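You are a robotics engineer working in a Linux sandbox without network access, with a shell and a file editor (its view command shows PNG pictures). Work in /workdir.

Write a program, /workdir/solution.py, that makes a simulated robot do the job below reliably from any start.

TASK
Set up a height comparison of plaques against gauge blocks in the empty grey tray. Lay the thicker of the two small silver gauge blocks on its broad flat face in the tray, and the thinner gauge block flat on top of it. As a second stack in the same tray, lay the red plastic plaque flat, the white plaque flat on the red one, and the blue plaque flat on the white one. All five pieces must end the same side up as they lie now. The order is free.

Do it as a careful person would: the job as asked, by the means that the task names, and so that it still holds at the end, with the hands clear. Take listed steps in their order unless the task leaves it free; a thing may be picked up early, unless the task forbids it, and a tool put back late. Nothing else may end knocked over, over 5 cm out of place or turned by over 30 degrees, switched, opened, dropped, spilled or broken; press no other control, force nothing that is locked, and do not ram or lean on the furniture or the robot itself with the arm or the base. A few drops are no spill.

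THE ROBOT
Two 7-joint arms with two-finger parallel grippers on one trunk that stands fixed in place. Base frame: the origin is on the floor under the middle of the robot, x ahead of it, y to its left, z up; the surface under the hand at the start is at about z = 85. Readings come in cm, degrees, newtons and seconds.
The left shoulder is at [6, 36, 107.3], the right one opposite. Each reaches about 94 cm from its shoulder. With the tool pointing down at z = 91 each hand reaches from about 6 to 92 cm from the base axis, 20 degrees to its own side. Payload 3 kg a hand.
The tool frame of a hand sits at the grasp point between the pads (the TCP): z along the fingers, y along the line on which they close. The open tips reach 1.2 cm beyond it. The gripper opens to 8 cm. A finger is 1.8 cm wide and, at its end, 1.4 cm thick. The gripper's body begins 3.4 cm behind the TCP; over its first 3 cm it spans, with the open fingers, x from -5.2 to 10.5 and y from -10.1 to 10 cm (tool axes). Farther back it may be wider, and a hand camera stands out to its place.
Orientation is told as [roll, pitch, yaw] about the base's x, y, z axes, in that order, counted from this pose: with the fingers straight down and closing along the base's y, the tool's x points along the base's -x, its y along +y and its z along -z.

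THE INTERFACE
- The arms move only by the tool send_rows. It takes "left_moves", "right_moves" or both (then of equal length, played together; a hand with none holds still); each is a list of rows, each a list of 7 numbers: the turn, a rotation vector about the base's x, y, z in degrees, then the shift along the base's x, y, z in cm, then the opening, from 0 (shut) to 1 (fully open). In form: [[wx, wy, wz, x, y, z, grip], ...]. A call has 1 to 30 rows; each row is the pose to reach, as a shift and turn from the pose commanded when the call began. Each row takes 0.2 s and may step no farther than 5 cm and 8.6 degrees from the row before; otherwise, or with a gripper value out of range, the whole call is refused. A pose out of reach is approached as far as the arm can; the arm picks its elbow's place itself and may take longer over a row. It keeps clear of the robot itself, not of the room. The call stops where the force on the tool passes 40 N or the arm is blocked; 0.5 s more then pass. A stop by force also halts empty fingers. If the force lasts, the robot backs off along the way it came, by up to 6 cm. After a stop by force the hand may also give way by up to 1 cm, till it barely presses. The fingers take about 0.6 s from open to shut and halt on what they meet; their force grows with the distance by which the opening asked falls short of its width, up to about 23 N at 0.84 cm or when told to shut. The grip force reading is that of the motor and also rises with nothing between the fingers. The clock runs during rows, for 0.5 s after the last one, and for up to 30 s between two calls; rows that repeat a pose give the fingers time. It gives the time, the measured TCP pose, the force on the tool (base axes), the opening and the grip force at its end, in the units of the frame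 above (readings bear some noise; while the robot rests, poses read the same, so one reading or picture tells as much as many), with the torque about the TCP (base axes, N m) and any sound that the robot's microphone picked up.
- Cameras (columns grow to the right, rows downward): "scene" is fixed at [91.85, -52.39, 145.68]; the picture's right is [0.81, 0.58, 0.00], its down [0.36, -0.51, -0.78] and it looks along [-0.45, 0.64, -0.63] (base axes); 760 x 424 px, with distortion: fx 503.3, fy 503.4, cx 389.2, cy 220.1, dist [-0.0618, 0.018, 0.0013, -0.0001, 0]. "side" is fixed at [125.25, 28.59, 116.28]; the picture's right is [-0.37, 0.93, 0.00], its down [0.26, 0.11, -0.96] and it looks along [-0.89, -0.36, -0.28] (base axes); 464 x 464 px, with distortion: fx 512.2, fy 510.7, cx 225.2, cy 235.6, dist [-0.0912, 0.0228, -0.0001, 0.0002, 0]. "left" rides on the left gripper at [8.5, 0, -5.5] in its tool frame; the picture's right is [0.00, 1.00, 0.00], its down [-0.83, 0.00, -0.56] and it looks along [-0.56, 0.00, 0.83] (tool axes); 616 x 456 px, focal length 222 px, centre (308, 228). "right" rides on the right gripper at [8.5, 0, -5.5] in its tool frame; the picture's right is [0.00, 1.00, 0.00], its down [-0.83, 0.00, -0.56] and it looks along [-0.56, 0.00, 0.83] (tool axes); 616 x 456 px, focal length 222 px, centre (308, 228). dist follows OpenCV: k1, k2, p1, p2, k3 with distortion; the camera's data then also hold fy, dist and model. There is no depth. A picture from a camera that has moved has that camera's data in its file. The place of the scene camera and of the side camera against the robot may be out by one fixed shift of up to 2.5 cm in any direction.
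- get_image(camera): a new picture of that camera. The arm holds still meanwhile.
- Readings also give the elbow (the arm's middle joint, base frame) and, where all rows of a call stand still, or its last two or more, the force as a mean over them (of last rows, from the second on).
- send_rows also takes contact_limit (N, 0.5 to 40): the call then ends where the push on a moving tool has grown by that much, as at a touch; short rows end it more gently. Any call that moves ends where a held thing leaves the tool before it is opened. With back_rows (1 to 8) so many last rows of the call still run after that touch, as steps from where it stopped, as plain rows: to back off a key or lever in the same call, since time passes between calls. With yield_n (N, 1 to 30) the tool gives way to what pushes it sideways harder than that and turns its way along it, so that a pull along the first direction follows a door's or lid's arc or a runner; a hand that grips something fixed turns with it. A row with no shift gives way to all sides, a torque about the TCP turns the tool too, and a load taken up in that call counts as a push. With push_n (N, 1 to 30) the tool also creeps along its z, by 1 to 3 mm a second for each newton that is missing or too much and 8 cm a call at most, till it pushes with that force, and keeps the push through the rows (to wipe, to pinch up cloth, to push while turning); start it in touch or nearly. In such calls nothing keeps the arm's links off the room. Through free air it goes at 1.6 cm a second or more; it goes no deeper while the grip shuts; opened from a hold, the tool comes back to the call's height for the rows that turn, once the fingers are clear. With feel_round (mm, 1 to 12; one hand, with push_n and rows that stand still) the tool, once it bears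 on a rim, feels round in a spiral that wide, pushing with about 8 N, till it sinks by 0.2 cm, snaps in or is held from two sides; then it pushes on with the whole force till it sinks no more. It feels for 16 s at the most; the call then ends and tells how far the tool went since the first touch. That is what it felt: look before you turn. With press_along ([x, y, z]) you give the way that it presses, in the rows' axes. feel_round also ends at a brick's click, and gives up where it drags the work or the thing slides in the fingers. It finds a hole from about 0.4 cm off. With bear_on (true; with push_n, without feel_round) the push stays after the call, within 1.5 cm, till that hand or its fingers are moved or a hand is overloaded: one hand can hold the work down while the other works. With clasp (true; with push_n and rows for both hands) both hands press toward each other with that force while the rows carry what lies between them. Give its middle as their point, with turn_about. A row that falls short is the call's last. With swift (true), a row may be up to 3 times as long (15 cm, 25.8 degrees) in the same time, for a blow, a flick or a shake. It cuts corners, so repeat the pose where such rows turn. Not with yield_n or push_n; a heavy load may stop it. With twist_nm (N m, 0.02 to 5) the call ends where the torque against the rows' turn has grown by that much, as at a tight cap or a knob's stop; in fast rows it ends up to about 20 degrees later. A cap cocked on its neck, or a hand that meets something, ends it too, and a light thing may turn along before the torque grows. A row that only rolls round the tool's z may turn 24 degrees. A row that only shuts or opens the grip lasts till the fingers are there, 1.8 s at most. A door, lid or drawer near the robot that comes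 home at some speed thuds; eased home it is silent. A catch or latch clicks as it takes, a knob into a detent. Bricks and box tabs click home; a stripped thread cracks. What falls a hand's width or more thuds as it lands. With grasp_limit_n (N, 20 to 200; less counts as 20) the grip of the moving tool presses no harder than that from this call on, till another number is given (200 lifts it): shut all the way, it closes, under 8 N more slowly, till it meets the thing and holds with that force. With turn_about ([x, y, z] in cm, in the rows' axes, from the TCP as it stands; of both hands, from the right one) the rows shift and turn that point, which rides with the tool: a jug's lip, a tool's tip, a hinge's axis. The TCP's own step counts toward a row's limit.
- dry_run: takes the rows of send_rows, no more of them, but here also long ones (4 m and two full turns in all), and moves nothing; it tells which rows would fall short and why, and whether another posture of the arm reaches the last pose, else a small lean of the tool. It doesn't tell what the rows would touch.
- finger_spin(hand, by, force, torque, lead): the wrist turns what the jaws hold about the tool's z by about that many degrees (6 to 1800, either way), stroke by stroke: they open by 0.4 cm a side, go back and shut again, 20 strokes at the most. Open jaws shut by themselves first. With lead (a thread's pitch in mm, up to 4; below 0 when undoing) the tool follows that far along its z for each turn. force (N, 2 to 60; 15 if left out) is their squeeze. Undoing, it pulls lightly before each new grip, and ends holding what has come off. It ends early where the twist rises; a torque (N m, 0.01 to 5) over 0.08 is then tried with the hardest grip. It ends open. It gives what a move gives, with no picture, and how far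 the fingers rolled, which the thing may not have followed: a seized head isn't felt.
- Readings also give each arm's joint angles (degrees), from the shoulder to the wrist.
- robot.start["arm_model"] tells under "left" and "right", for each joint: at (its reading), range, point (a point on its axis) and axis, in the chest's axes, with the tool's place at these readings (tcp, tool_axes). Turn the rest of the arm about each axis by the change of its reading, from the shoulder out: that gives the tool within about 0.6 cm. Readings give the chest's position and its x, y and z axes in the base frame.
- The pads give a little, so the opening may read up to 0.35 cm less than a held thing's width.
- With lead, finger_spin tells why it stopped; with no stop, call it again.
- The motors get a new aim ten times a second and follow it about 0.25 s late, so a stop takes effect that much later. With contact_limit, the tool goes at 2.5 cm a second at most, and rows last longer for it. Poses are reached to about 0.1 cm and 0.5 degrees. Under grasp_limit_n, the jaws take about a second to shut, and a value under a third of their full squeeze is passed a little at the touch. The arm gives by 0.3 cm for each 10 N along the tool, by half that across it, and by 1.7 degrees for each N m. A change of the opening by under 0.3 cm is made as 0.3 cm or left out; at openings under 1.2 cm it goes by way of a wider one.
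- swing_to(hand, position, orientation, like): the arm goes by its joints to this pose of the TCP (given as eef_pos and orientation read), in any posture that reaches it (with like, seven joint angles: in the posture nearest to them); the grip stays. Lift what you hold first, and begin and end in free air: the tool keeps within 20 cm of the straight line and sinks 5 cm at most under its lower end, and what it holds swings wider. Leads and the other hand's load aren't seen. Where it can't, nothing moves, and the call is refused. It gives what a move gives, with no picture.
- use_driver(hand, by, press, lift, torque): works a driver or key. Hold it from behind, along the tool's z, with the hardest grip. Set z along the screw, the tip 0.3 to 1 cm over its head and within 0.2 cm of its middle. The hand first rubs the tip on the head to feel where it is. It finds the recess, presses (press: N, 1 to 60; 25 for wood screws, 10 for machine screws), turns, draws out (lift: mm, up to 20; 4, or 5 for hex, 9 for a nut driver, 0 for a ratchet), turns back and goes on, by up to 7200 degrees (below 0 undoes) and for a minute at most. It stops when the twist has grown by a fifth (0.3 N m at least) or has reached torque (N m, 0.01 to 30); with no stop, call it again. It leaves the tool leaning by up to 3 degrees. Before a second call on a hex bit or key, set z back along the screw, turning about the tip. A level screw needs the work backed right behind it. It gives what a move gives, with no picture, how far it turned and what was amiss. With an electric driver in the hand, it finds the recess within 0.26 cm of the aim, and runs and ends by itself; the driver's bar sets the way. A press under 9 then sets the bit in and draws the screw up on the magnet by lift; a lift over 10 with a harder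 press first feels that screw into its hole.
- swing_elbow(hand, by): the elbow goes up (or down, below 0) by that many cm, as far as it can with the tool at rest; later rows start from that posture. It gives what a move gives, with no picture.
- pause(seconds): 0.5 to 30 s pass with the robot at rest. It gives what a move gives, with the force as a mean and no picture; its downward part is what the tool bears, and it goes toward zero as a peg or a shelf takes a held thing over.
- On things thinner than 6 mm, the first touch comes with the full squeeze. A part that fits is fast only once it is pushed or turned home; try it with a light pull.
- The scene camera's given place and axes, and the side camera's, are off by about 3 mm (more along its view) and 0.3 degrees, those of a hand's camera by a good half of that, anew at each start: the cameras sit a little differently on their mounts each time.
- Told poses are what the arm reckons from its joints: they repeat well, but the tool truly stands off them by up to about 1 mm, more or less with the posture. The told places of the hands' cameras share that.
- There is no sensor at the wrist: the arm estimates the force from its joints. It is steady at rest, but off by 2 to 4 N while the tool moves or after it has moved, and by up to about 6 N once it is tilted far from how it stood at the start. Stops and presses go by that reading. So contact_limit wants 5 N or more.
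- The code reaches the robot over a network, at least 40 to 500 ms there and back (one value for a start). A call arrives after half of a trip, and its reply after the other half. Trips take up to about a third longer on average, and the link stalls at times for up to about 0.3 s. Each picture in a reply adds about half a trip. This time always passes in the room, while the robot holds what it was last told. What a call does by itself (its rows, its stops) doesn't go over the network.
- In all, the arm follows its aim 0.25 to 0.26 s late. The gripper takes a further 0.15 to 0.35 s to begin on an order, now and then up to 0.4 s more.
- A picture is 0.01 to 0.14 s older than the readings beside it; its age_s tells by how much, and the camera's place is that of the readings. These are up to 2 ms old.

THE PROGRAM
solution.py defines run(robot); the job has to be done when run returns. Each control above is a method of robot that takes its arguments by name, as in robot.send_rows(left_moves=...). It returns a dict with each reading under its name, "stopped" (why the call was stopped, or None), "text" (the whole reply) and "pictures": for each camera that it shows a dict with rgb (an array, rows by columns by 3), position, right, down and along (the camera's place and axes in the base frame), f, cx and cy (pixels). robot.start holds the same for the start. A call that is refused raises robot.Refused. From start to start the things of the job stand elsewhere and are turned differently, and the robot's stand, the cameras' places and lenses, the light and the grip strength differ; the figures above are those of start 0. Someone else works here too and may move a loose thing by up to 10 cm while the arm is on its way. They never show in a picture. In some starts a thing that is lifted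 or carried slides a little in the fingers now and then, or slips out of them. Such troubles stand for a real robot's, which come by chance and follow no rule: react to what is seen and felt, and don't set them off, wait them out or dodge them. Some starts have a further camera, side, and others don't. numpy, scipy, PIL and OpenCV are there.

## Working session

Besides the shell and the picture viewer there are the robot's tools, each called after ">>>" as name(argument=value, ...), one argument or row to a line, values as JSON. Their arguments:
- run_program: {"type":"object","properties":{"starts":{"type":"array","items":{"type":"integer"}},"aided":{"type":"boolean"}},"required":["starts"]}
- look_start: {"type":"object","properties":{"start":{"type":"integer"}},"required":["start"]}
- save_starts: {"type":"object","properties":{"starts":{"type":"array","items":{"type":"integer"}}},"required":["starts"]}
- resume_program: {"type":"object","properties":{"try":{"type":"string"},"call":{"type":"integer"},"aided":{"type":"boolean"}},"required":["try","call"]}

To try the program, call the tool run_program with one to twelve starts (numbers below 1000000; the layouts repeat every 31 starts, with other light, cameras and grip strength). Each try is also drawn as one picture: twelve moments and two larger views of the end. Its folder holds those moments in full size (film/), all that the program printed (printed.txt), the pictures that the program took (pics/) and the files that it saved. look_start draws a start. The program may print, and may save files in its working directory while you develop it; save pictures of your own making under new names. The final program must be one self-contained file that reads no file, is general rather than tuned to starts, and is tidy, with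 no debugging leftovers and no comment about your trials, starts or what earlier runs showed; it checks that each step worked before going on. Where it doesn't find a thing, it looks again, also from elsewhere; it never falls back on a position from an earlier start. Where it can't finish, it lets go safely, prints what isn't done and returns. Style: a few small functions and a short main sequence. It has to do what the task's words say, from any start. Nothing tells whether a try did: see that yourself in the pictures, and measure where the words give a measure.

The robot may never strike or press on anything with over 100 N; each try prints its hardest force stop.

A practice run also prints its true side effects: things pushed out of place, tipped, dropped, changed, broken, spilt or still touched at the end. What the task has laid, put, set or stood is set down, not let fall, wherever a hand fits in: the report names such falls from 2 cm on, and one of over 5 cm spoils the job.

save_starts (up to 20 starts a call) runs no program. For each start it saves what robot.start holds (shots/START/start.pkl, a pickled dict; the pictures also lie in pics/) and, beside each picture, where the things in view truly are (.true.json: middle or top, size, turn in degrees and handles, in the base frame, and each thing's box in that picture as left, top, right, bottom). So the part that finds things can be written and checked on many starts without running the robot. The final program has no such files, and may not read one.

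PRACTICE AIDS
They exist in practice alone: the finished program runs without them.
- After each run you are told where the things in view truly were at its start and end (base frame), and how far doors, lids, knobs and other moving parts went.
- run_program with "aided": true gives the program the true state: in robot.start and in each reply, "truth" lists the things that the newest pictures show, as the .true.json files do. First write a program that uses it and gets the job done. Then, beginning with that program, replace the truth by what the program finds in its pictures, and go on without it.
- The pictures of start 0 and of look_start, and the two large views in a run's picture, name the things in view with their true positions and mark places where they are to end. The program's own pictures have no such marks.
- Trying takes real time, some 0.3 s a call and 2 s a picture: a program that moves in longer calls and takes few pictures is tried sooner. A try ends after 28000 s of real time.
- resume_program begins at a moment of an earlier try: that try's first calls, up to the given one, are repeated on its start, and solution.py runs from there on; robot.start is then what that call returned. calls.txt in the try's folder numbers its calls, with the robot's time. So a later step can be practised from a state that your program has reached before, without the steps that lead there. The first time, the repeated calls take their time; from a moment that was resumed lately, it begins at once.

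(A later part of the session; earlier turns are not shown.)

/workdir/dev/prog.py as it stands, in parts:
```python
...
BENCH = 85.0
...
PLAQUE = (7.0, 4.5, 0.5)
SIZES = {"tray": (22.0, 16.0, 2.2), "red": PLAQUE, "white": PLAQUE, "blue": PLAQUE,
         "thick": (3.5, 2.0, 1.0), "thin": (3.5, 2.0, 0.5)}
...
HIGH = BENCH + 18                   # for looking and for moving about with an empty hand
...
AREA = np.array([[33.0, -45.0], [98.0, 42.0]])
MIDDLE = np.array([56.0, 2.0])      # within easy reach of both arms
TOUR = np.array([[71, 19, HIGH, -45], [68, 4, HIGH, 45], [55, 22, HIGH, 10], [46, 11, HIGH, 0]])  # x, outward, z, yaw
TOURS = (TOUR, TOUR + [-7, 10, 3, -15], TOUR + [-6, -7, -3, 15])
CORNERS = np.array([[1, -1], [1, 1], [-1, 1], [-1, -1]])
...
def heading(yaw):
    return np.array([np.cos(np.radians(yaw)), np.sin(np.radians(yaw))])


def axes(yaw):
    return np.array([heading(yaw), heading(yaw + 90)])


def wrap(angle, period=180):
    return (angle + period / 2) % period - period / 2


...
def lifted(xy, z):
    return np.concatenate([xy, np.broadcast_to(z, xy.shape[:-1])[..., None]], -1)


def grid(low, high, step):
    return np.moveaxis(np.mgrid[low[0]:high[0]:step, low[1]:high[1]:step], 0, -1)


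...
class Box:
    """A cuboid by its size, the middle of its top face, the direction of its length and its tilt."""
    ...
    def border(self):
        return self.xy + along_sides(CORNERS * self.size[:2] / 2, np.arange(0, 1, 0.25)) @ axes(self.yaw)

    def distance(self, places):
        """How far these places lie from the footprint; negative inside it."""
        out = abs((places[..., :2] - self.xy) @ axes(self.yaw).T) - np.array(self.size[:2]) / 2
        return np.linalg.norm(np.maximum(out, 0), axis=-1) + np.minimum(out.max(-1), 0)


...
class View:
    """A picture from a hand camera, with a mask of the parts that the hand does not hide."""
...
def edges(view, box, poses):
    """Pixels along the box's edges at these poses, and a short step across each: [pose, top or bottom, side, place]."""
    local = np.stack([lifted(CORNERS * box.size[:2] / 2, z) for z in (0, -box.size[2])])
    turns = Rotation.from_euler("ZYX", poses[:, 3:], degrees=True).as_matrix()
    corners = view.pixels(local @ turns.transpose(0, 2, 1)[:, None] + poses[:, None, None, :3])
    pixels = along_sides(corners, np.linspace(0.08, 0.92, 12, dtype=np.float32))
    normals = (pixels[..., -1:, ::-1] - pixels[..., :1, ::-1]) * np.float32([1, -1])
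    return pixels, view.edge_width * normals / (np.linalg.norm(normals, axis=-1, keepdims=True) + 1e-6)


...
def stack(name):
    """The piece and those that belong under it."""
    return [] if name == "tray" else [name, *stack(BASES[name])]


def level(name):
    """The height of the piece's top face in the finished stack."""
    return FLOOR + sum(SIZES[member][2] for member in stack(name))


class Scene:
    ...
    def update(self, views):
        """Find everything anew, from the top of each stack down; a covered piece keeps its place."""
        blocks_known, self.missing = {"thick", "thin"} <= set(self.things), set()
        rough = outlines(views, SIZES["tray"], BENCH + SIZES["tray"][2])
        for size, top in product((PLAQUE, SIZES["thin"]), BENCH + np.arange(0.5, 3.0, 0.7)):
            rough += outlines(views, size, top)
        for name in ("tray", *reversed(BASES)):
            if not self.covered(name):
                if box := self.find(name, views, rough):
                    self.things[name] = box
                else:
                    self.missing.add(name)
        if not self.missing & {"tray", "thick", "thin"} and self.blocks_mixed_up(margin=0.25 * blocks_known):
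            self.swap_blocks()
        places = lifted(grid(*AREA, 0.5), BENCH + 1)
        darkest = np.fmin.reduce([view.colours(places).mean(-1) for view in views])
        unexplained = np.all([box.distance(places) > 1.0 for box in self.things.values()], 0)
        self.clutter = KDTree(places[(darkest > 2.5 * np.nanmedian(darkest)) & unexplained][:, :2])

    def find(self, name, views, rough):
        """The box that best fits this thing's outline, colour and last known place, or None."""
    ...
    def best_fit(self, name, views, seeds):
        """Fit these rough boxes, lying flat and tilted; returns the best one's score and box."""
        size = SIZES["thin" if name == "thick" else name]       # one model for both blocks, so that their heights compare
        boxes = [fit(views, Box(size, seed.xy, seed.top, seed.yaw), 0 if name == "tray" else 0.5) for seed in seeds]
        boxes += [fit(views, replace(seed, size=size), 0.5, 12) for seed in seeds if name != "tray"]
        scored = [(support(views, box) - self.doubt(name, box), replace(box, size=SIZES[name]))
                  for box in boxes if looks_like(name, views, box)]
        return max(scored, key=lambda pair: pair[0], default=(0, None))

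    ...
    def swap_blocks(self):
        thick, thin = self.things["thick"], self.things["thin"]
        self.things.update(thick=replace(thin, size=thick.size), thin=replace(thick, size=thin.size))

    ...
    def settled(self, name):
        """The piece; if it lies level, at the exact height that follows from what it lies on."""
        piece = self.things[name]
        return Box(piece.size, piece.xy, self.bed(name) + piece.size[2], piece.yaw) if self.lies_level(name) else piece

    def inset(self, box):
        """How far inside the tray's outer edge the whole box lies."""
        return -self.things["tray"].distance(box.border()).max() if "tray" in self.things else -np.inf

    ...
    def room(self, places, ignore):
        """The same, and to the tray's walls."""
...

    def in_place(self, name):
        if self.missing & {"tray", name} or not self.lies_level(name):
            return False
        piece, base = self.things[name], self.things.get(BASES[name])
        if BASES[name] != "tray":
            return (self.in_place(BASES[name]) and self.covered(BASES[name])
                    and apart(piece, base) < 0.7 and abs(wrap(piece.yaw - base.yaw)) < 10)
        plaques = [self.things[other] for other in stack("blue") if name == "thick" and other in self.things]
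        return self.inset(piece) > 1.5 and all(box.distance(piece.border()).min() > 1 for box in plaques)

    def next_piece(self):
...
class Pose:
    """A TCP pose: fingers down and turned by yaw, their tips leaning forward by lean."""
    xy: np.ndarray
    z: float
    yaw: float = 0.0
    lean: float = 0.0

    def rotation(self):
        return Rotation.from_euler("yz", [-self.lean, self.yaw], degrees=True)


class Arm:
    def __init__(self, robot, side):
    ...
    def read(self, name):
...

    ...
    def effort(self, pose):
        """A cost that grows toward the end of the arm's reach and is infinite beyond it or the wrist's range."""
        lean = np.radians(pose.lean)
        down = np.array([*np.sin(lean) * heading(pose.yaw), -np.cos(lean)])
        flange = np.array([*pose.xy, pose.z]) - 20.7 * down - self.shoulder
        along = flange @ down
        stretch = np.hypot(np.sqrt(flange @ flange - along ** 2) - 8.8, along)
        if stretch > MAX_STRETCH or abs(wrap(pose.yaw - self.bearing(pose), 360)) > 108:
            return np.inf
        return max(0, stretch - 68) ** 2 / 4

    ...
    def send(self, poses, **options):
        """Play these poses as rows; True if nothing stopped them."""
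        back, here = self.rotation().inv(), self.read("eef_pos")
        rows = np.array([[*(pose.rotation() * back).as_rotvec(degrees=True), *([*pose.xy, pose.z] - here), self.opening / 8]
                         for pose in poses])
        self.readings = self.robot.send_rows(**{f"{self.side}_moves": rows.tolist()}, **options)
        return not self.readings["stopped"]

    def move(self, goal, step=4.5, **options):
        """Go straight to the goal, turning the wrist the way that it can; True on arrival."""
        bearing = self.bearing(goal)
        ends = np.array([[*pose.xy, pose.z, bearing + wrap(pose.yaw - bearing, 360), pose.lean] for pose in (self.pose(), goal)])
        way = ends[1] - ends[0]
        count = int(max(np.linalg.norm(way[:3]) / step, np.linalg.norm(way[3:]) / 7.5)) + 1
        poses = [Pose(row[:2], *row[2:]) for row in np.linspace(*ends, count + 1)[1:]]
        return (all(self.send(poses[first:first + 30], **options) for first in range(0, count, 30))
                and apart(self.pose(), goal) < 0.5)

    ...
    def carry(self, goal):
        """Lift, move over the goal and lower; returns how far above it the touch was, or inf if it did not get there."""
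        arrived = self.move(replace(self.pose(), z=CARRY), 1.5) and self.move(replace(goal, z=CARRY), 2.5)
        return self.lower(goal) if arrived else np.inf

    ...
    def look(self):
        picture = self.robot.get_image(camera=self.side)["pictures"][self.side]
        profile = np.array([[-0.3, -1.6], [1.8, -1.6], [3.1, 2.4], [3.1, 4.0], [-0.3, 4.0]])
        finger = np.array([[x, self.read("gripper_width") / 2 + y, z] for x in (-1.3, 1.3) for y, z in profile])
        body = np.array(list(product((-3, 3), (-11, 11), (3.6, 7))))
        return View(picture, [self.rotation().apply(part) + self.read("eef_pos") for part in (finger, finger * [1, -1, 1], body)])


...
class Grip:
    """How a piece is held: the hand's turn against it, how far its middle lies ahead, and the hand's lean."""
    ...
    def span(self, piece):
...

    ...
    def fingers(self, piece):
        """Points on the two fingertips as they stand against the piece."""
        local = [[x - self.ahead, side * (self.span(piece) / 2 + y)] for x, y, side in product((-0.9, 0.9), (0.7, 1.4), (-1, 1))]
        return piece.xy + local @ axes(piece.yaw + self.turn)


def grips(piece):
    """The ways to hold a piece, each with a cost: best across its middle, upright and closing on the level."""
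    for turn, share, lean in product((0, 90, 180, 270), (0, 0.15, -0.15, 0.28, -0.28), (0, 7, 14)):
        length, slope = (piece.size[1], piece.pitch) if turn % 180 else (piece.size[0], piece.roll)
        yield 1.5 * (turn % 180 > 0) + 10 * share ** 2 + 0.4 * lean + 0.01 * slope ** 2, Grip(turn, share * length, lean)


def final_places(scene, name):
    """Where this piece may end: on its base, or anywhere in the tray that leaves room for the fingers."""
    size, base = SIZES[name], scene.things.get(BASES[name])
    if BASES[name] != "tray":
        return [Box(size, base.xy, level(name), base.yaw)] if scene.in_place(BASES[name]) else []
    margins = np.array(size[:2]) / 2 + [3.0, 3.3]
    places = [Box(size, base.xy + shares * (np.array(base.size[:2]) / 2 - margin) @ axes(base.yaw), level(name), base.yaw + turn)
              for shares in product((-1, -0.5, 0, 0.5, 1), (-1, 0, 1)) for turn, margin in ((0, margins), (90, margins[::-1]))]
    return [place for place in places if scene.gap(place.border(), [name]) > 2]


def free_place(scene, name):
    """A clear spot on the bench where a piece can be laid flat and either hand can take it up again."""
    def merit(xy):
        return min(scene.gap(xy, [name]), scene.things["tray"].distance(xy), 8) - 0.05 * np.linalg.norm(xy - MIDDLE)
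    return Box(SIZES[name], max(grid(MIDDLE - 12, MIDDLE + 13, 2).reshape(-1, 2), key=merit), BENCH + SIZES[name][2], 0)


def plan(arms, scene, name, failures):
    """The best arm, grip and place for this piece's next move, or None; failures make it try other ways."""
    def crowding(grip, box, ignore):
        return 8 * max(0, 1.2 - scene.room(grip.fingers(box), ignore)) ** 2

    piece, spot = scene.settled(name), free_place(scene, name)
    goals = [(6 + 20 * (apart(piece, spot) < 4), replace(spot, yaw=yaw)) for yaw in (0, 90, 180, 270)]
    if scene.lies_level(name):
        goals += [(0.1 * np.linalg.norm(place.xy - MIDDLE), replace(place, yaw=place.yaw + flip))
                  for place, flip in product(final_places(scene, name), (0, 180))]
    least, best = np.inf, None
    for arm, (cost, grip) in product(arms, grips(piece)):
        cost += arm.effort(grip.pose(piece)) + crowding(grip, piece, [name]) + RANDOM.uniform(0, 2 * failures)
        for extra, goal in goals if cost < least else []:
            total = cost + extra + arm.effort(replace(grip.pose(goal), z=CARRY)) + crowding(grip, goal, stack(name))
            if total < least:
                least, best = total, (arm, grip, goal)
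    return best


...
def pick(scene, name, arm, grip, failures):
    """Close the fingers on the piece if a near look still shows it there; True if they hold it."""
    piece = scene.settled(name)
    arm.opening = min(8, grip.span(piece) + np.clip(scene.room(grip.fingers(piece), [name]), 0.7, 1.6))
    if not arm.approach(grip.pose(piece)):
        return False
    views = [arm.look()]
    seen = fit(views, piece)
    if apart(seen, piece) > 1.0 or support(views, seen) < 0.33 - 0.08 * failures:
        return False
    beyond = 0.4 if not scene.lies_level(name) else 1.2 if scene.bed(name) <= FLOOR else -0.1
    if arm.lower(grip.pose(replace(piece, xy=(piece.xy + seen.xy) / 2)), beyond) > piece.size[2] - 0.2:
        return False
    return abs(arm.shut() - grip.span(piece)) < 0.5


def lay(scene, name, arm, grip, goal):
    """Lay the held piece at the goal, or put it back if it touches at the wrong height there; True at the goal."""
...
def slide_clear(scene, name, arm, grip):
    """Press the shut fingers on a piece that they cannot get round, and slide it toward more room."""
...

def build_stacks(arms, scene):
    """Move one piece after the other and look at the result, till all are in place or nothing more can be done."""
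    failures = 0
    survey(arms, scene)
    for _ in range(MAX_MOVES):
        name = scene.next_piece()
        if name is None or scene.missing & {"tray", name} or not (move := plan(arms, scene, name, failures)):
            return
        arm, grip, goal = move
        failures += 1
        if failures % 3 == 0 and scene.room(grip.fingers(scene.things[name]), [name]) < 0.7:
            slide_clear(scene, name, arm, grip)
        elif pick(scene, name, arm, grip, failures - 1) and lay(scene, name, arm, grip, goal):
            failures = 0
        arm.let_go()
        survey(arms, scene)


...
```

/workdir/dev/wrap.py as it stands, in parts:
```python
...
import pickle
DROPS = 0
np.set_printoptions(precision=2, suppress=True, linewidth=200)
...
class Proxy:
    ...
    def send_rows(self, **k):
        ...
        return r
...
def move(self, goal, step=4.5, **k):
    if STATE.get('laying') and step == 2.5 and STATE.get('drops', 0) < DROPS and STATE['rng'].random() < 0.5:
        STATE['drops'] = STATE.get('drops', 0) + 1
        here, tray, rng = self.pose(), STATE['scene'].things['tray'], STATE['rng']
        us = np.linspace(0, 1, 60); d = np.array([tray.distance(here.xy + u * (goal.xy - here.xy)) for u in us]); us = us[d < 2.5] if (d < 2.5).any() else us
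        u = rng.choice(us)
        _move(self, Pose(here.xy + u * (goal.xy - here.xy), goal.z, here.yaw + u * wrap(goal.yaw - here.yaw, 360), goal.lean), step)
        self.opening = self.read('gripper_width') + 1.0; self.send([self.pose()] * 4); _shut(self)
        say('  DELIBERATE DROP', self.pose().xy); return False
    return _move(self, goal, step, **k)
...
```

```bash
cd /workdir/dev && cp prog.py prog_v3.py && python3 - <<'EOF'
s=open('prog.py').read()
def rep(a,b):
    global s
    assert s.count(a)==1,(s.count(a),a)
    s=s.replace(a,b)

rep('''TOUR = np.array([[71, 19, HIGH, -45], [68, 4, HIGH, 45], [55, 22, HIGH, 10], [46, 11, HIGH, 0]])  # x, outward, z, yaw
''','''# Where a hand stops to look: x, distance to its own side, z, yaw.
TOUR = np.array([[71, 19, HIGH, -45], [68, 4, HIGH, 45], [55, 22, HIGH, 10], [46, 11, HIGH, 0]])
''')
rep('''    """Pixels along the box's edges at these poses, and a short step across each: [pose, top or bottom, side, place]."""
''','''    """Pixels along the box's edges and a short step across each, as [pose, top or bottom, side, place]."""
''')
rep('''            self.swap_blocks()
        places = lifted(grid(*AREA, 0.5), BENCH + 1)
''','''            self.swap_blocks()
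        self.clutter = self.find_clutter(views)

    def find_clutter(self, views):
        """The places, away from the known things, that are lighter than the bench from every side."""
        places = lifted(grid(*AREA, 0.5), BENCH + 1)
''')
rep('''        self.clutter = KDTree(places[(darkest > 2.5 * np.nanmedian(darkest)) & unexplained][:, :2])
''','''        return KDTree(places[(darkest > 2.5 * np.nanmedian(darkest)) & unexplained][:, :2])
''')
rep('''        size = SIZES["thin" if name == "thick" else name]       # one model for both blocks, so that their heights compare
''','''        size = SIZES["thin" if name == "thick" else name]   # one model for both blocks, so that their heights compare
''')
rep('''    def in_place(self, name):
        if self.missing''','''    def in_place(self, name):
        """Whether the piece lies flat and square on its finished base, or free of the walls and the other stack."""
        if self.missing''')
rep('''        plaques = [self.things[other] for other in stack("blue") if name == "thick" and other in self.things]
        return self.inset(piece) > 1.5 and all(box.distance(piece.border()).min() > 1 for box in plaques)
''','''        plaques = [box for box in self.things.values() if box.size == PLAQUE]
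        free = piece.size == PLAQUE or all(box.distance(piece.border()).min() > 1 for box in plaques)
        return free and self.inset(piece) > 1.5
''')
rep('''        back, here = self.rotation().inv(), self.read("eef_pos")
        rows = np.array([[*(pose.rotation() * back).as_rotvec(degrees=True), *([*pose.xy, pose.z] - here), self.opening / 8]
                         for pose in poses])
        self.readings = self.robot.send_rows(**{f"{self.side}_moves": rows.tolist()}, **options)
''','''        back, here = self.rotation().inv(), self.read("eef_pos")
        rows = [np.r_[(pose.rotation() * back).as_rotvec(degrees=True), pose.position() - here, self.opening / 8]
                for pose in poses]
        self.readings = self.robot.send_rows(**{f"{self.side}_moves": np.array(rows).tolist()}, **options)
''')
rep('''    lean: float = 0.0

    def rotation(self):
''','''    lean: float = 0.0

    def position(self):
        return np.array([*self.xy, self.z])

    def rotation(self):
''')
rep('''        flange = np.array([*pose.xy, pose.z]) - 20.7 * down - self.shoulder
''','''        flange = pose.position() - 20.7 * down - self.shoulder
''')
rep('''        ends = np.array([[*pose.xy, pose.z, bearing + wrap(pose.yaw - bearing, 360), pose.lean] for pose in (self.pose(), goal)])
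''','''        ends = np.array([[*pose.position(), bearing + wrap(pose.yaw - bearing, 360), pose.lean]
                         for pose in (self.pose(), goal)])
''')
rep('''        return View(picture, [self.rotation().apply(part) + self.read("eef_pos") for part in (finger, finger * [1, -1, 1], body)])
''','''        parts = finger, finger * [1, -1, 1], body
        return View(picture, [self.rotation().apply(part) + self.read("eef_pos") for part in parts])
''')
rep('''        local = [[x - self.ahead, side * (self.span(piece) / 2 + y)] for x, y, side in product((-0.9, 0.9), (0.7, 1.4), (-1, 1))]
''','''        local = [[x - self.ahead, side * (self.span(piece) / 2 + y)]
                 for x, y, side in product((-0.9, 0.9), (0.7, 1.4), (-1, 1))]
''')
rep('''        yield 1.5 * (turn % 180 > 0) + 10 * share ** 2 + 0.4 * lean + 0.01 * slope ** 2, Grip(turn, share * length, lean)
''','''        cost = 1.5 * (turn % 180 > 0) + 10 * share ** 2 + 0.4 * lean + 0.01 * slope ** 2
        yield cost, Grip(turn, share * length, lean)
''')
rep('''    margins = np.array(size[:2]) / 2 + [3.0, 3.3]
    places = [Box(size, base.xy + shares * (np.array(base.size[:2]) / 2 - margin) @ axes(base.yaw), level(name), base.yaw + turn)
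              for shares in product((-1, -0.5, 0, 0.5, 1), (-1, 0, 1)) for turn, margin in ((0, margins), (90, margins[::-1]))]
''','''    half, margins = np.array(base.size[:2]) / 2, np.array(size[:2]) / 2 + [3.0, 3.3]
    places = [Box(size, base.xy + shares * play @ axes(base.yaw), level(name), base.yaw + turn)
              for shares in product((-1, -0.5, 0, 0.5, 1), (-1, 0, 1))
              for turn, play in ((0, half - margins), (90, half - margins[::-1]))]
''')
rep('''    return Box(SIZES[name], max(grid(MIDDLE - 12, MIDDLE + 13, 2).reshape(-1, 2), key=merit), BENCH + SIZES[name][2], 0)
''','''
    spot = max(grid(MIDDLE - 12, MIDDLE + 13, 2).reshape(-1, 2), key=merit)
    return Box(SIZES[name], spot, BENCH + SIZES[name][2], 0)
''')
rep('''    goals = [(6 + 20 *''','''    goals = [(9 + 20 *''')
rep('''    piece = scene.settled(name)
    shift = max((3 * heading(way) for way in range(0, 360, 45)), key=lambda by: scene.room(piece.border() + by, stack(name)))
    pose, arm.opening = grip.pose(replace(piece, xy=piece.xy + shift / 6, top=piece.top + piece.size[2])), 0
''','''    piece = scene.settled(name)
    shifts = [3 * heading(way) for way in range(0, 360, 45)]
    shift = max(shifts, key=lambda by: scene.room(piece.border() + by, stack(name)))
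    pose = grip.pose(replace(piece, xy=piece.xy + shift / 6, top=piece.top + piece.size[2]))
    arm.opening = 0
''')
rep('''def build_stacks(arms, scene):''','''def handle(scene, name, arm, grip, goal, failures):
    """Make one attempt at a move, or at making room for it after repeated failures; True if the piece got there."""
    if failures % 3 == 2 and scene.room(grip.fingers(scene.things[name]), [name]) < 0.7:
        slide_clear(scene, name, arm, grip)
        return False
    return pick(scene, name, arm, grip, failures) and lay(scene, name, arm, grip, goal)


def build_stacks(arms, scene):''')
rep('''        failures += 1
        if failures % 3 == 0 and scene.room(grip.fingers(scene.things[name]), [name]) < 0.7:
            slide_clear(scene, name, arm, grip)
        elif pick(scene, name, arm, grip, failures - 1) and lay(scene, name, arm, grip, goal):
            failures = 0
''','''        failures = 0 if handle(scene, name, arm, grip, goal, failures) else failures + 1
''')
open('prog.py','w').write(s)
EOF
awk 'length>120{print FILENAME": "FNR": "length}' prog.py; python3 -m pyflakes prog.py 2>/dev/null; head -20 rec.py; python3 t11.py
```

```text
prog.py: 451: 121
import pickle,glob,json,time,sys
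from prog import *
import prog
np.set_printoptions(precision=2,suppress=True,linewidth=200)
def parts(width):
    finger = np.array([[x, width / 2 + y, z] for x in (-1.3, 1.3) for y, z in ((-0.3, 1.6), (1.8, 1.6), (3.1, -2.4), (3.1, -4.0), (-0.3, -4.0))])
    return finger, finger * [1, -1, 1], np.array(list(product((-3, 3), (-11, 11), (-3.6, -7))))
def load(d):
    L=pickle.load(open(d+'/log.pkl','rb'))
    for l in L:
        l['pic']['rgb']=cv2.imdecode(l['pic']['rgb'],1)
        l['things']={k:Box(SIZES[k],v['xy'],v['top'],v['yaw']) for k,v in l['things'].items()}
        l['tilt']={k:0 for k in l['things']}
        for k,t in l.get('raw',{}).items():
            l['tilt'][k]=min(t['tilt'],180-t['tilt']); l['things'][k].top=t['centre'][2]+SIZES[k][2]/2+(0.05 if SIZES[k][2]<1 and not t['tilt'] else 0)
    return L
def mkview(l):
    R=Rotation.from_euler('xyz',l['ori'],degrees=True).as_matrix()@np.diag([-1,1,-1])
    return View(l['pic'],[p@R.T+l['tcp'] for p in parts(l['width'])])
def surveys(L):
0 0.7s  red:r(71,-6) white:l blue:l thick:r/o0.5(76,-11) thin:r/o0.5 OK 
1 1.0s  red:r(71,-15) white:r/o2.0 blue:r thick:r(77,-10) thin:r OK 
2 0.9s  red:l/o1.1(79,5) white:l/o1.1 blue:l/o1.1 thick:r(78,-5) thin:r OK 
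3 0.7s  red:r(76,-4) white:l/o2.0 blue:r thick:l(75,3) thin:l OK 
4 0.7s  red:l(70,-3) white:l blue:l thick:r/o0.5(76,-7) thin:r/o0.5 OK 
5 1.2s  red:r(79,-14) white:l>RELAY white:r blue:r thick:r(79,-22) thin:r OK [85.0, 40.0]
6 1.3s  red:r(77,-11) white:l>RELAY white:r blue:r thick:r(76,-19) thin:r OK 
7 0.6s  red:l(71,-1) white:l blue:l thick:l(68,-9) thin:l OK 
8 0.6s  red:l(78,8) white:l blue:l thick:r/o0.5(76,-0) thin:r/o0.5 OK 
9 0.9s  red:r(73,-7) white:l/o2.0 blue:l/o2.0 thick:r(72,-15) thin:r OK 
10 1.1s  red:r(79,-13) white:l/o1.1>RELAY white:r blue:r/o2.0 thick:r(78,-4) thin:r OK [85.0, 40.0]
11 1.0s  red:r(77,-6) white:l/o2.0/l7 blue:r/o1.1 thick:r(77,-13) thin:r OK [85.0, 40.0]
12 0.4s  red:l(70,3) white:l blue:l thick:l(76,6) thin:l OK 
13 0.6s  red:l(68,-8) white:l blue:l thick:r(68,-14) thin:r OK 
14 0.5s  red:l(65,-5) white:l/len blue:l thick:r(66,-14) thin:r OK 
15 0.7s  red:r(73,-4) white:l/o1.1 blue:l/o1.1 thick:r/o0.5(79,-9) thin:r/o-0.5 OK [80.0, 40.0]
16 1.0s  red:r(76,-11) white:l>RELAY white:r blue:r/o1.1 thick:r(75,-19) thin:r OK [85.0, 40.0]
17 1.1s  red:r(70,-13) white:r/o1.1 blue:l/o2.0 thick:r(77,-10) thin:r OK [80.0, 45.0]
18 0.5s  red:l(66,-5) white:l blue:l thick:l(66,-11) thin:l OK 
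19 0.7s  red:r(74,-5) white:l/o1.1 blue:l/o1.1 thick:r/len(76,-12) thin:r OK [75.0, 40.0]
20 1.0s  red:l/o2.0(81,4) white:l/o1.1/l7 blue:l/o2.0 thick:r/o1.0(81,-8) thin:r/o1.0 OK 
21 0.7s  red:r(73,-10) white:l/o1.1/l7 blue:r thick:r/o0.5(76,-16) thin:r/o0.5 OK 
22 0.7s  red:r(79,-10) white:l/o1.1>RELAY white:r blue:r/len/o1.3 thick:r(78,-19) thin:r OK 
23 0.5s  red:l(70,3) white:l blue:l thick:l(70,-5) thin:l OK [80.0, 50.0]
24 0.7s  red:r(73,-15) white:r blue:r thick:r(79,-14) thin:r OK 
25 0.5s  red:l(70,-4) white:l blue:l thick:r/o0.5(73,-10) thin:r/o0.5 OK 
26 0.5s  red:l(70,-5) white:l blue:l thick:r(69,-13) thin:r OK 
27 0.8s  red:l/o2.0(80,5) white:l/o2.0 blue:l/o2.0 thick:r(79,-7) thin:r OK 
28 1.1s  red:r(74,-11) white:l>RELAY white:r blue:r thick:r(73,-19) thin:r OK 
29 0.6s  red:l(73,-1) white:l blue:l thick:l(73,7) thin:l OK 
30 0.8s  red:r(79,-13) white:r/o2.0/l7 blue:r thick:r(78,-21) thin:r OK [85.0, 40.0]
```

```bash
cd /workdir/dev && sed -n 449,453p prog.py && python3 - <<'EOF'
s=open('prog.py').read()
a='''        """Lift, move over the goal and lower; returns how far above it the touch was, or inf if it did not get there."""'''
b='''        """Lift, move over the goal and lower; returns how far above it the touch was, or inf short of it."""'''
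assert a in s
s=s.replace(a,b)
open('prog.py','w').write(s)
EOF
awk 'length>120{print FILENAME": "FNR": "length}' prog.py
sed -e 's/^DROPS = 0/DROPS = 2/' -e "s/if STATE.get('laying') and step == 2.5 and/if STATE.get('laying') and STATE['name'] in ('thick', 'thin') and step == 2.5 and/" -e "s/STATE\['rng'\].random() < 0.5/STATE['rng'].random() < 0.7/" wrap.py > /tmp/wrap_b.py; cat prog.py /tmp/wrap_b.py > ../solution.py; grep -n "DROPS" ../solution.py
```

```text
    def carry(self, goal):
        """Lift, move over the goal and lower; returns how far above it the touch was, or inf if it did not get there."""
        arrived = self.move(replace(self.pose(), z=CARRY), 1.5) and self.move(replace(goal, z=CARRY), 2.5)
        return self.lower(goal) if arrived else np.inf
661:DROPS = 2
713:    if STATE.get('laying') and STATE['name'] in ('thick', 'thin') and step == 2.5 and STATE.get('drops', 0) < DROPS and STATE['rng'].random() < 0.7:
```

>>> run_program(
  starts=[34,40,43,48,54,56],
  aided=true,
)

```text
start 34: the program ran to its end; ended at 2450 s after 1265 calls; force stops 0; side effects: none; picture: runs/014_start34/film.png
truly, at the start (base frame, cm): gauge block middle [54.8, 4.0, 85.5], turned 73.0 degrees; tested sample tray top [78.3, -4.0, 85.4], turned -88.0 degrees; gauge block middle [56.3, -1.6, 85.2], turned 106.0 degrees; test plaque middle [56.2, -14.4, 85.2], turned 115.0 degrees; test plaque middle [73.6, 19.9, 85.2], turned 72.0 degrees; test plaque middle [63.2, 13.1, 85.2], turned 42.0 degrees; grey door switch plunger middle [75.4, -28.6, 88.7], slid to -0.0 (shut 0.0, open 0.8); white door switch plunger middle [75.3, -22.9, 88.7], slid to -0.0 (shut 0.0, open 0.8); black door switch plunger middle [74.7, -35.2, 88.7],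 slid to -0.0 (shut 0.0, open 0.8); door switch middle [75.4, -28.6, 86.7], turned -85.0 degrees; door switch middle [75.3, -22.9, 86.7], turned -95.0 degrees; door switch middle [74.7, -35.2, 86.7], turned -91.0 degrees; second grey door switch plunger middle [81.7, -28.8, 88.7], slid to -0.0 (shut 0.0, open 0.8); second white door switch plunger middle [82.0, -23.0, 88.7], slid to -0.0 (shut 0.0, open 0.8); sample tray middle [78.3, -29.0, 86.1], turned -90.0 degrees; second black door switch plunger middle [82.1, -35.4, 88.7], slid to -0.0 (shut 0.0, open 0.8)
truly, at the end (base frame, cm): gauge block middle [76.1, -2.3, 86.4], turned -162.0 degrees; tested sample tray top [79.3, -4.5, 85.4], turned -87.0 degrees; gauge block middle [56.3, -1.6, 85.2], turned 106.0 degrees; test plaque middle [77.6, -4.6, 85.6], turned 98.0 degrees; test plaque middle [64.5, -4.0, 85.2], turned 121.0 degrees; test plaque middle [53.9, 8.0, 85.2], turned 91.0 degrees; life tester preset dial middle [53.9, -71.2, 108.5], turned to 0.0 degrees (shut 0.0, open 120.0); abrader power switch middle [58.2, 62.6, 91.1], turned to -7.0 degrees (shut -7.0, open 7.0); abrader rubs dial middle [56.5, 67.3, 90.9], turned to -0.0 degrees (shut 0.0, open 70.0)
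truly, parts that move: grey door switch plunger slides from 0 (shut) to 8 (open) mm: -0 at the start, -0 to -0 on the way, -0 at the end; white door switch plunger slides from 0 (shut) to 8 (open) mm: -0 at the start, -0 to -0 on the way, -0 at the end; black door switch plunger slides from 0 (shut) to 8 (open) mm: -0 at the start, -0 to -0 on the way, -0 at the end; second grey door switch plunger slides from 0 (shut) to 8 (open) mm: -0 at the start, -0 to -0 on the way, -0 at the end; second white door switch plunger slides from 0 (shut) to 8 (open) mm: -0 at the start, -0 to -0 on the way, -0 at the end; second black door switch plunger slides from 0 (shut) to 8 (open) mm: -0 at the start, -0 to -0 on the way, -0 at the end; life tester preset dial turns from 0 (shut) to 120 (open) degrees: 0 at the start, 0 to 0 on the way, 0 at the end; abrader power switch turns from -7 (shut) to 7 (open) degrees: -7 at the start, -7 to -7 on the way, -7 at the end
Not seen in place: white, blue, thick, thin

start 40: the program ran to its end; ended at 340 s after 189 calls; force stops 0; side effects: none; picture: runs/014_start40/film.png
truly, at the start (base frame, cm): gauge block middle [55.5, -2.3, 85.5], turned 58.0 degrees; tested sample tray top [75.9, -11.5, 85.4], turned -89.0 degrees; gauge block middle [48.9, -6.8, 85.2], turned -128.0 degrees; test plaque middle [59.1, -20.3, 85.2], turned 178.0 degrees; test plaque middle [76.2, 8.7, 85.2], turned -141.0 degrees; test plaque middle [64.7, 20.3, 85.2], turned 31.0 degrees; white door switch plunger middle [74.0, -28.9, 88.7], slid to -0.0 (shut 0.0, open 0.8); grey door switch plunger middle [74.1, -34.6, 88.7], slid to -0.0 (shut 0.0, open 0.8); door switch middle [74.0, -28.9, 86.7], turned -95.0 degrees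; door switch middle [74.1, -34.6, 86.7], turned -85.0 degrees; black door switch plunger middle [73.4, -41.2, 88.7], slid to -0.0 (shut 0.0, open 0.8); thickness gauge spindle middle [77.0, 45.0, 100.7], slid to -0.0 (shut 0.0, open 3.5); door switch middle [73.4, -41.2, 86.7], turned -91.0 degrees; second white door switch plunger middle [80.7, -29.0, 88.7], slid to -0.0 (shut 0.0, open 0.8); sample tray middle [77.0, -35.0, 86.1], turned -90.0 degrees; second grey door switch plunger middle [80.4, -34.8, 88.7], slid to -0.0 (shut 0.0, open 0.8)
truly, at the end (base frame, cm): gauge block middle [72.3, -14.6, 85.9], turned 91.0 degrees; tested sample tray top [75.9, -11.5, 85.4], turned -89.0 degrees; gauge block middle [71.7, -14.3, 86.6], turned -89.0 degrees; test plaque middle [73.4, -6.8, 85.6], turned -90.0 degrees; test plaque middle [73.3, -6.5, 86.1], turned 90.0 degrees; test plaque middle [73.4, -6.2, 86.6], turned -91.0 degrees; abrader power switch middle [53.2, 62.6, 91.1], turned to -7.0 degrees (shut -7.0, open 7.0); abrader rubs dial middle [51.5, 67.3, 90.9], turned to -0.0 degrees (shut 0.0, open 70.0); thickness gauge spindle middle [77.0, 45.0, 100.7], slid to -0.0 (shut 0.0, open 3.5); abrader supply reel middle [62.6, 69.5, 103.0], turned to 0.0 degrees (shut 0.0, open 360.0); black door switch plunger middle [73.4, -41.2, 88.7], slid to -0.0 (shut 0.0, open 0.8); grey door switch plunger middle [74.1, -34.6, 88.7], slid to -0.0 (shut 0.0, open 0.8)
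truly, parts that move: white door switch plunger slides from 0 (shut) to 8 (open) mm: -0 at the start, -0 to -0 on the way, -0 at the end; grey door switch plunger slides from 0 (shut) to 8 (open) mm: -0 at the start, -0 to -0 on the way, -0 at the end; black door switch plunger slides from 0 (shut) to 8 (open) mm: -0 at the start, -0 to -0 on the way, -0 at the end; thickness gauge spindle slides from 0 (shut) to 35 (open) mm: -0 at the start, -0 to -0 on the way, -0 at the end; second white door switch plunger slides from 0 (shut) to 8 (open) mm: -0 at the start, -0 to -0 on the way, -0 at the end; second grey door switch plunger slides from 0 (shut) to 8 (open) mm: -0 at the start, -0 to -0 on the way, -0 at the end; abrader power switch turns from -7 (shut) to 7 (open) degrees: -7 at the start, -7 to -7 on the way, -7 at the end; abrader rubs dial turns from 0 (shut) to 70 (open) degrees: -0 at the start, -0 to -0 on the way, -0 at the end
Both stacks are in place.

start 43: the program ran to its end; ended at 418 s after 189 calls; force stops 0; side effects: none; picture: runs/014_start43/film.png
truly, at the start (base frame, cm): gauge block middle [49.5, 10.8, 85.5], turned 126.0 degrees; tested sample tray top [72.4, 2.8, 85.4], turned 91.0 degrees; gauge block middle [45.5, -5.9, 85.2], turned 40.0 degrees; test plaque middle [46.7, -18.5, 85.2], turned -2.0 degrees; test plaque middle [71.8, 20.5, 85.2], turned -85.0 degrees; test plaque middle [61.9, 22.8, 85.2], turned -19.0 degrees; grey door switch plunger middle [72.4, -23.6, 88.7], slid to -0.0 (shut 0.0, open 0.8); white door switch plunger middle [72.3, -17.9, 88.7], slid to -0.0 (shut 0.0, open 0.8); black door switch plunger middle [71.7, -30.2, 88.7], slid to -0.0 (shut 0.0, open 0.8); door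 switch middle [72.4, -23.6, 86.7], turned -85.0 degrees; door switch middle [72.3, -17.9, 86.7], turned -95.0 degrees; door switch middle [71.7, -30.2, 86.7], turned -91.0 degrees; sample tray middle [75.3, -24.0, 86.1], turned -90.0 degrees; second grey door switch plunger middle [78.7, -23.8, 88.7], slid to -0.0 (shut 0.0, open 0.8); second white door switch plunger middle [79.0, -18.0, 88.7], slid to -0.0 (shut 0.0, open 0.8); door switch middle [78.7, -23.8, 86.7], turned -98.0 degrees
truly, at the end (base frame, cm): gauge block middle [76.1, 5.9, 85.9], turned 91.0 degrees; tested sample tray top [72.6, 2.8, 85.4], turned 91.0 degrees; gauge block middle [76.0, 6.0, 86.6], turned -91.0 degrees; test plaque middle [70.1, 2.8, 85.6], turned -89.0 degrees; test plaque middle [70.1, 2.9, 86.1], turned 91.0 degrees; test plaque middle [70.1, 2.9, 86.6], turned -90.0 degrees; thickness gauge zero button middle [70.1, 48.4, 97.6], slid to -0.0 (shut 0.0, open 0.3); abrader power switch middle [48.2, 67.6, 91.1], turned to -7.0 degrees (shut -7.0, open 7.0); thickness gauge spindle middle [72.0, 50.0, 100.7], slid to -0.0 (shut 0.0, open 3.5); life tester ram middle [49.1, -72.0, 101.2], slid to -0.0 (shut 0.0, open 6.0); black door switch plunger middle [71.7, -30.2, 88.7], slid to -0.0 (shut 0.0, open 0.8); door switch middle [71.7, -30.2, 86.7], turned -91.0 degrees; abrader rubs dial middle [46.5, 72.3, 90.9], turned to -0.0 degrees (shut 0.0, open 70.0); grey door switch plunger middle [72.4, -23.6, 88.7], slid to -0.0 (shut 0.0, open 0.8)
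truly, parts that move: grey door switch plunger slides from 0 (shut) to 8 (open) mm: -0 at the start, -0 to -0 on the way, -0 at the end; white door switch plunger slides from 0 (shut) to 8 (open) mm: -0 at the start, -0 to -0 on the way, -0 at the end; black door switch plunger slides from 0 (shut) to 8 (open) mm: -0 at the start, -0 to -0 on the way, -0 at the end; second grey door switch plunger slides from 0 (shut) to 8 (open) mm: -0 at the start, -0 to -0 on the way, -0 at the end; second white door switch plunger slides from 0 (shut) to 8 (open) mm: -0 at the start, -0 to -0 on the way, -0 at the end; abrader power switch turns from -7 (shut) to 7 (open) degrees: -7 at the start, -7 to -7 on the way, -7 at the end; thickness gauge spindle slides from 0 (shut) to 35 (open) mm: -0 at the start, -0 to -0 on the way, -0 at the end; abrader rubs dial turns from 0 (shut) to 70 (open) degrees: -0 at the start, -0 to -0 on the way, -0 at the end
Both stacks are in place.

start 48: the program ran to its end; ended at 776 s after 399 calls; force stops 0; side effects: none; picture: runs/014_start48/film.png
truly, at the start (base frame, cm): gauge block middle [59.2, -6.3, 85.5], turned 36.0 degrees; tested sample tray top [75.3, -14.5, 85.4], turned -166.0 degrees; gauge block middle [48.8, -10.2, 85.2], turned -180.0 degrees; test plaque middle [57.2, -19.2, 85.2], turned 117.0 degrees; test plaque middle [73.9, 4.8, 85.2], turned -4.0 degrees; test plaque middle [69.0, 16.3, 85.2], turned 15.0 degrees; white door switch plunger middle [74.0, -31.1, 88.7], slid to -0.0 (shut 0.0, open 0.8); thickness gauge zero button middle [75.1, 43.4, 97.6], slid to -0.0 (shut 0.0, open 0.3); door switch middle [74.0, -31.1, 86.7], turned -95.0 degrees; grey door switch plunger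 middle [74.1, -36.8, 88.7], slid to -0.0 (shut 0.0, open 0.8); thickness gauge spindle middle [77.0, 45.0, 100.7], slid to -0.0 (shut 0.0, open 3.5); door switch middle [74.1, -36.8, 86.7], turned -85.0 degrees; thickness gauge on button middle [75.1, 46.6, 97.6], slid to -0.0 (shut 0.0, open 0.3); black door switch plunger middle [73.4, -43.4, 88.7], slid to -0.0 (shut 0.0, open 0.8); sample tray middle [75.3, -14.5, 86.1], turned -166.0 degrees; door switch middle [73.4, -43.4, 86.7], turned -91.0 degrees
truly, at the end (base frame, cm): gauge block middle [79.5, -12.5, 85.9], turned 17.0 degrees; tested sample tray top [75.6, -14.6, 85.4], turned -166.0 degrees; gauge block middle [79.4, -12.5, 86.6], turned -162.0 degrees; test plaque middle [70.6, -13.2, 85.6], turned 13.0 degrees; test plaque middle [70.8, -13.1, 86.1], turned 13.0 degrees; test plaque middle [70.9, -13.3, 86.6], turned 12.0 degrees; abrader power switch middle [53.2, 62.6, 91.1], turned to -7.0 degrees (shut -7.0, open 7.0); abrader rubs dial middle [51.5, 67.3, 90.9], turned to -0.0 degrees (shut 0.0, open 70.0); thickness gauge spindle middle [77.0, 45.0, 100.7], slid to -0.0 (shut 0.0, open 3.5); abrader supply reel middle [62.6, 69.5, 103.0], turned to 0.0 degrees (shut 0.0, open 360.0); grey door switch plunger middle [74.1, -36.8, 88.7], slid to -0.0 (shut 0.0, open 0.8); white door switch plunger middle [74.0, -31.1, 88.7], slid to -0.0 (shut 0.0, open 0.8); black door switch plunger middle [73.4, -43.4, 88.7], slid to -0.0 (shut 0.0, open 0.8)
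truly, parts that move: white door switch plunger slides from 0 (shut) to 8 (open) mm: -0 at the start, -0 to -0 on the way, -0 at the end; thickness gauge zero button slides from 0 (shut) to 3 (open) mm: -0 at the start, -0 to -0 on the way, -0 at the end; grey door switch plunger slides from 0 (shut) to 8 (open) mm: -0 at the start, -0 to -0 on the way, -0 at the end; thickness gauge spindle slides from 0 (shut) to 35 (open) mm: -0 at the start, -0 to -0 on the way, -0 at the end; thickness gauge on button slides from 0 (shut) to 3 (open) mm: -0 at the start, -0 to -0 on the way, -0 at the end; black door switch plunger slides from 0 (shut) to 8 (open) mm: -0 at the start, -0 to -0 on the way, -0 at the end; abrader power switch turns from -7 (shut) to 7 (open) degrees: -7 at the start, -7 to -7 on the way, -7 at the end; second white door switch plunger slides from 0 (shut) to 8 (open) mm: -0 at the start, -0 to -0 on the way, -0 at the end
Both stacks are in place.

start 54: the program ran to its end; ended at 430 s after 224 calls; force stops 0; side effects: none; picture: runs/014_start54/film.png
truly, at the start (base frame, cm): gauge block middle [49.2, 12.4, 85.5], turned 107.0 degrees; tested sample tray top [72.8, -0.9, 85.4], turned -81.0 degrees; gauge block middle [50.0, -2.1, 85.2], turned -133.0 degrees; test plaque middle [50.4, -14.1, 85.2], turned 134.0 degrees; test plaque middle [74.6, 24.1, 85.2], turned -104.0 degrees; test plaque middle [62.1, 20.3, 85.2], turned -133.0 degrees; thickness gauge zero button middle [75.1, 48.4, 97.6], slid to -0.0 (shut 0.0, open 0.3); white door switch plunger middle [74.0, -22.2, 88.7], slid to -0.0 (shut 0.0, open 0.8); thickness gauge spindle middle [77.0, 50.0, 100.7], slid to -0.0 (shut 0.0, open 3.5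); grey door switch plunger middle [74.1, -27.9, 88.7], slid to -0.0 (shut 0.0, open 0.8); door switch middle [74.0, -22.2, 86.7], turned -95.0 degrees; thickness gauge on button middle [75.1, 51.6, 97.6], slid to -0.0 (shut 0.0, open 0.3); door switch middle [74.1, -27.9, 86.7], turned -85.0 degrees; black door switch plunger middle [73.4, -34.5, 88.7], slid to -0.0 (shut 0.0, open 0.8); lamp module middle [84.0, 28.7, 86.1], turned -90.0 degrees; second white door switch plunger middle [80.7, -22.3, 88.7], slid to -0.0 (shut 0.0, open 0.8)
truly, at the end (base frame, cm): gauge block middle [59.0, -1.2, 86.0], turned 165.0 degrees; tested sample tray top [72.8, -0.9, 85.4], turned -81.0 degrees; gauge block middle [50.0, -2.1, 85.2], turned -133.0 degrees; test plaque middle [69.7, 3.1, 85.6], turned 98.0 degrees; test plaque middle [69.7, 3.0, 86.1], turned 98.0 degrees; test plaque middle [69.7, 2.8, 86.6], turned 98.0 degrees; abrader power switch middle [53.2, 67.6, 91.1], turned to -7.0 degrees (shut -7.0, open 7.0); life tester ram middle [54.1, -72.0, 101.2], slid to -0.0 (shut 0.0, open 6.0); black door switch plunger middle [73.4, -34.5, 88.7], slid to -0.0 (shut 0.0, open 0.8)
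truly, parts that move: thickness gauge zero button slides from 0 (shut) to 3 (open) mm: -0 at the start, -0 to -0 on the way, -0 at the end; white door switch plunger slides from 0 (shut) to 8 (open) mm: -0 at the start, -0 to -0 on the way, -0 at the end; thickness gauge spindle slides from 0 (shut) to 35 (open) mm: -0 at the start, -0 to -0 on the way, -0 at the end; grey door switch plunger slides from 0 (shut) to 8 (open) mm: -0 at the start, -0 to -0 on the way, -0 at the end; thickness gauge on button slides from 0 (shut) to 3 (open) mm: -0 at the start, -0 to -0 on the way, -0 at the end; black door switch plunger slides from 0 (shut) to 8 (open) mm: -0 at the start, -0 to -0 on the way, -0 at the end; second white door switch plunger slides from 0 (shut) to 8 (open) mm: -0 at the start, -0 to -0 on the way, -0 at the end; second grey door switch plunger slides from 0 (shut) to 8 (open) mm: -0 at the start, -0 to -0 on the way, -0 at the end
Not seen in place: thick, thin

start 56: the program ran to its end; ended at 470 s after 253 calls; force stops 0; side effects: none; picture: runs/014_start56/film.png
truly, at the start (base frame, cm): gauge block middle [49.7, 2.3, 85.5], turned -169.0 degrees; tested sample tray top [74.5, -6.9, 85.4], turned 160.0 degrees; gauge block middle [53.7, -13.0, 85.2], turned -139.0 degrees; test plaque middle [49.1, -21.3, 85.2], turned 87.0 degrees; test plaque middle [68.3, 19.1, 85.2], turned 80.0 degrees; test plaque middle [58.3, 16.2, 85.2], turned 112.0 degrees; white door switch plunger middle [74.0, -28.4, 88.7], slid to -0.0 (shut 0.0, open 0.8); grey door switch plunger middle [74.1, -34.1, 88.7], slid to -0.0 (shut 0.0, open 0.8); door switch middle [74.0, -28.4, 86.7], turned -95.0 degrees; door switch middle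 [74.1, -34.1, 86.7], turned -85.0 degrees; black door switch plunger middle [73.4, -40.7, 88.7], slid to -0.0 (shut 0.0, open 0.8); second white door switch plunger middle [80.7, -28.5, 88.7], slid to -0.0 (shut 0.0, open 0.8); door switch middle [73.4, -40.7, 86.7], turned -91.0 degrees; sample tray middle [77.0, -34.5, 86.1], turned -90.0 degrees; second grey door switch plunger middle [80.4, -34.3, 88.7], slid to -0.0 (shut 0.0, open 0.8); door switch middle [80.7, -28.5, 86.7], turned -88.0 degrees
truly, at the end (base frame, cm): gauge block middle [77.6, -7.9, 85.9], turned 160.0 degrees; tested sample tray top [74.4, -6.9, 85.4], turned 160.0 degrees; gauge block middle [77.8, -8.0, 86.6], turned -21.0 degrees; test plaque middle [70.0, -3.8, 85.6], turned -109.0 degrees; test plaque middle [70.2, -3.8, 86.1], turned 71.0 degrees; test plaque middle [70.3, -3.7, 86.6], turned 71.0 degrees; abrader power switch middle [53.2, 62.6, 91.1], turned to -7.0 degrees (shut -7.0, open 7.0); life tester preset dial middle [48.9, -71.2, 108.5], turned to 0.0 degrees (shut 0.0, open 120.0); abrader rubs dial middle [51.5, 67.3, 90.9], turned to -0.0 degrees (shut 0.0, open 70.0); thickness gauge on button middle [75.1, 46.6, 97.6], slid to -0.0 (shut 0.0, open 0.3); thickness gauge spindle middle [77.0, 45.0, 100.7], slid to -0.0 (shut 0.0, open 3.5); abrader supply reel middle [62.6, 69.5, 103.0], turned to 0.0 degrees (shut 0.0, open 360.0); black door switch plunger middle [73.4, -40.7, 88.7], slid to -0.0 (shut 0.0, open 0.8); grey door switch plunger middle [74.1, -34.1, 88.7], slid to -0.0 (shut 0.0, open 0.8)
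truly, parts that move: white door switch plunger slides from 0 (shut) to 8 (open) mm: -0 at the start, -0 to -0 on the way, -0 at the end; grey door switch plunger slides from 0 (shut) to 8 (open) mm: -0 at the start, -0 to -0 on the way, -0 at the end; black door switch plunger slides from 0 (shut) to 8 (open) mm: -0 at the start, -0 to -0 on the way, -0 at the end; second white door switch plunger slides from 0 (shut) to 8 (open) mm: -0 at the start, -0 to -0 on the way, -0 at the end; second grey door switch plunger slides from 0 (shut) to 8 (open) mm: -0 at the start, -0 to -0 on the way, -0 at the end; life tester preset dial turns from 0 (shut) to 120 (open) degrees: 0 at the start, 0 to 0 on the way, 0 at the end; abrader power switch turns from -7 (shut) to 7 (open) degrees: -7 at the start, -7 to -7 on the way, -7 at the end; abrader rubs dial turns from 0 (shut) to 70 (open) degrees: -0 at the start, -0 to -0 on the way, -0 at the end
Both stacks are in place.
```

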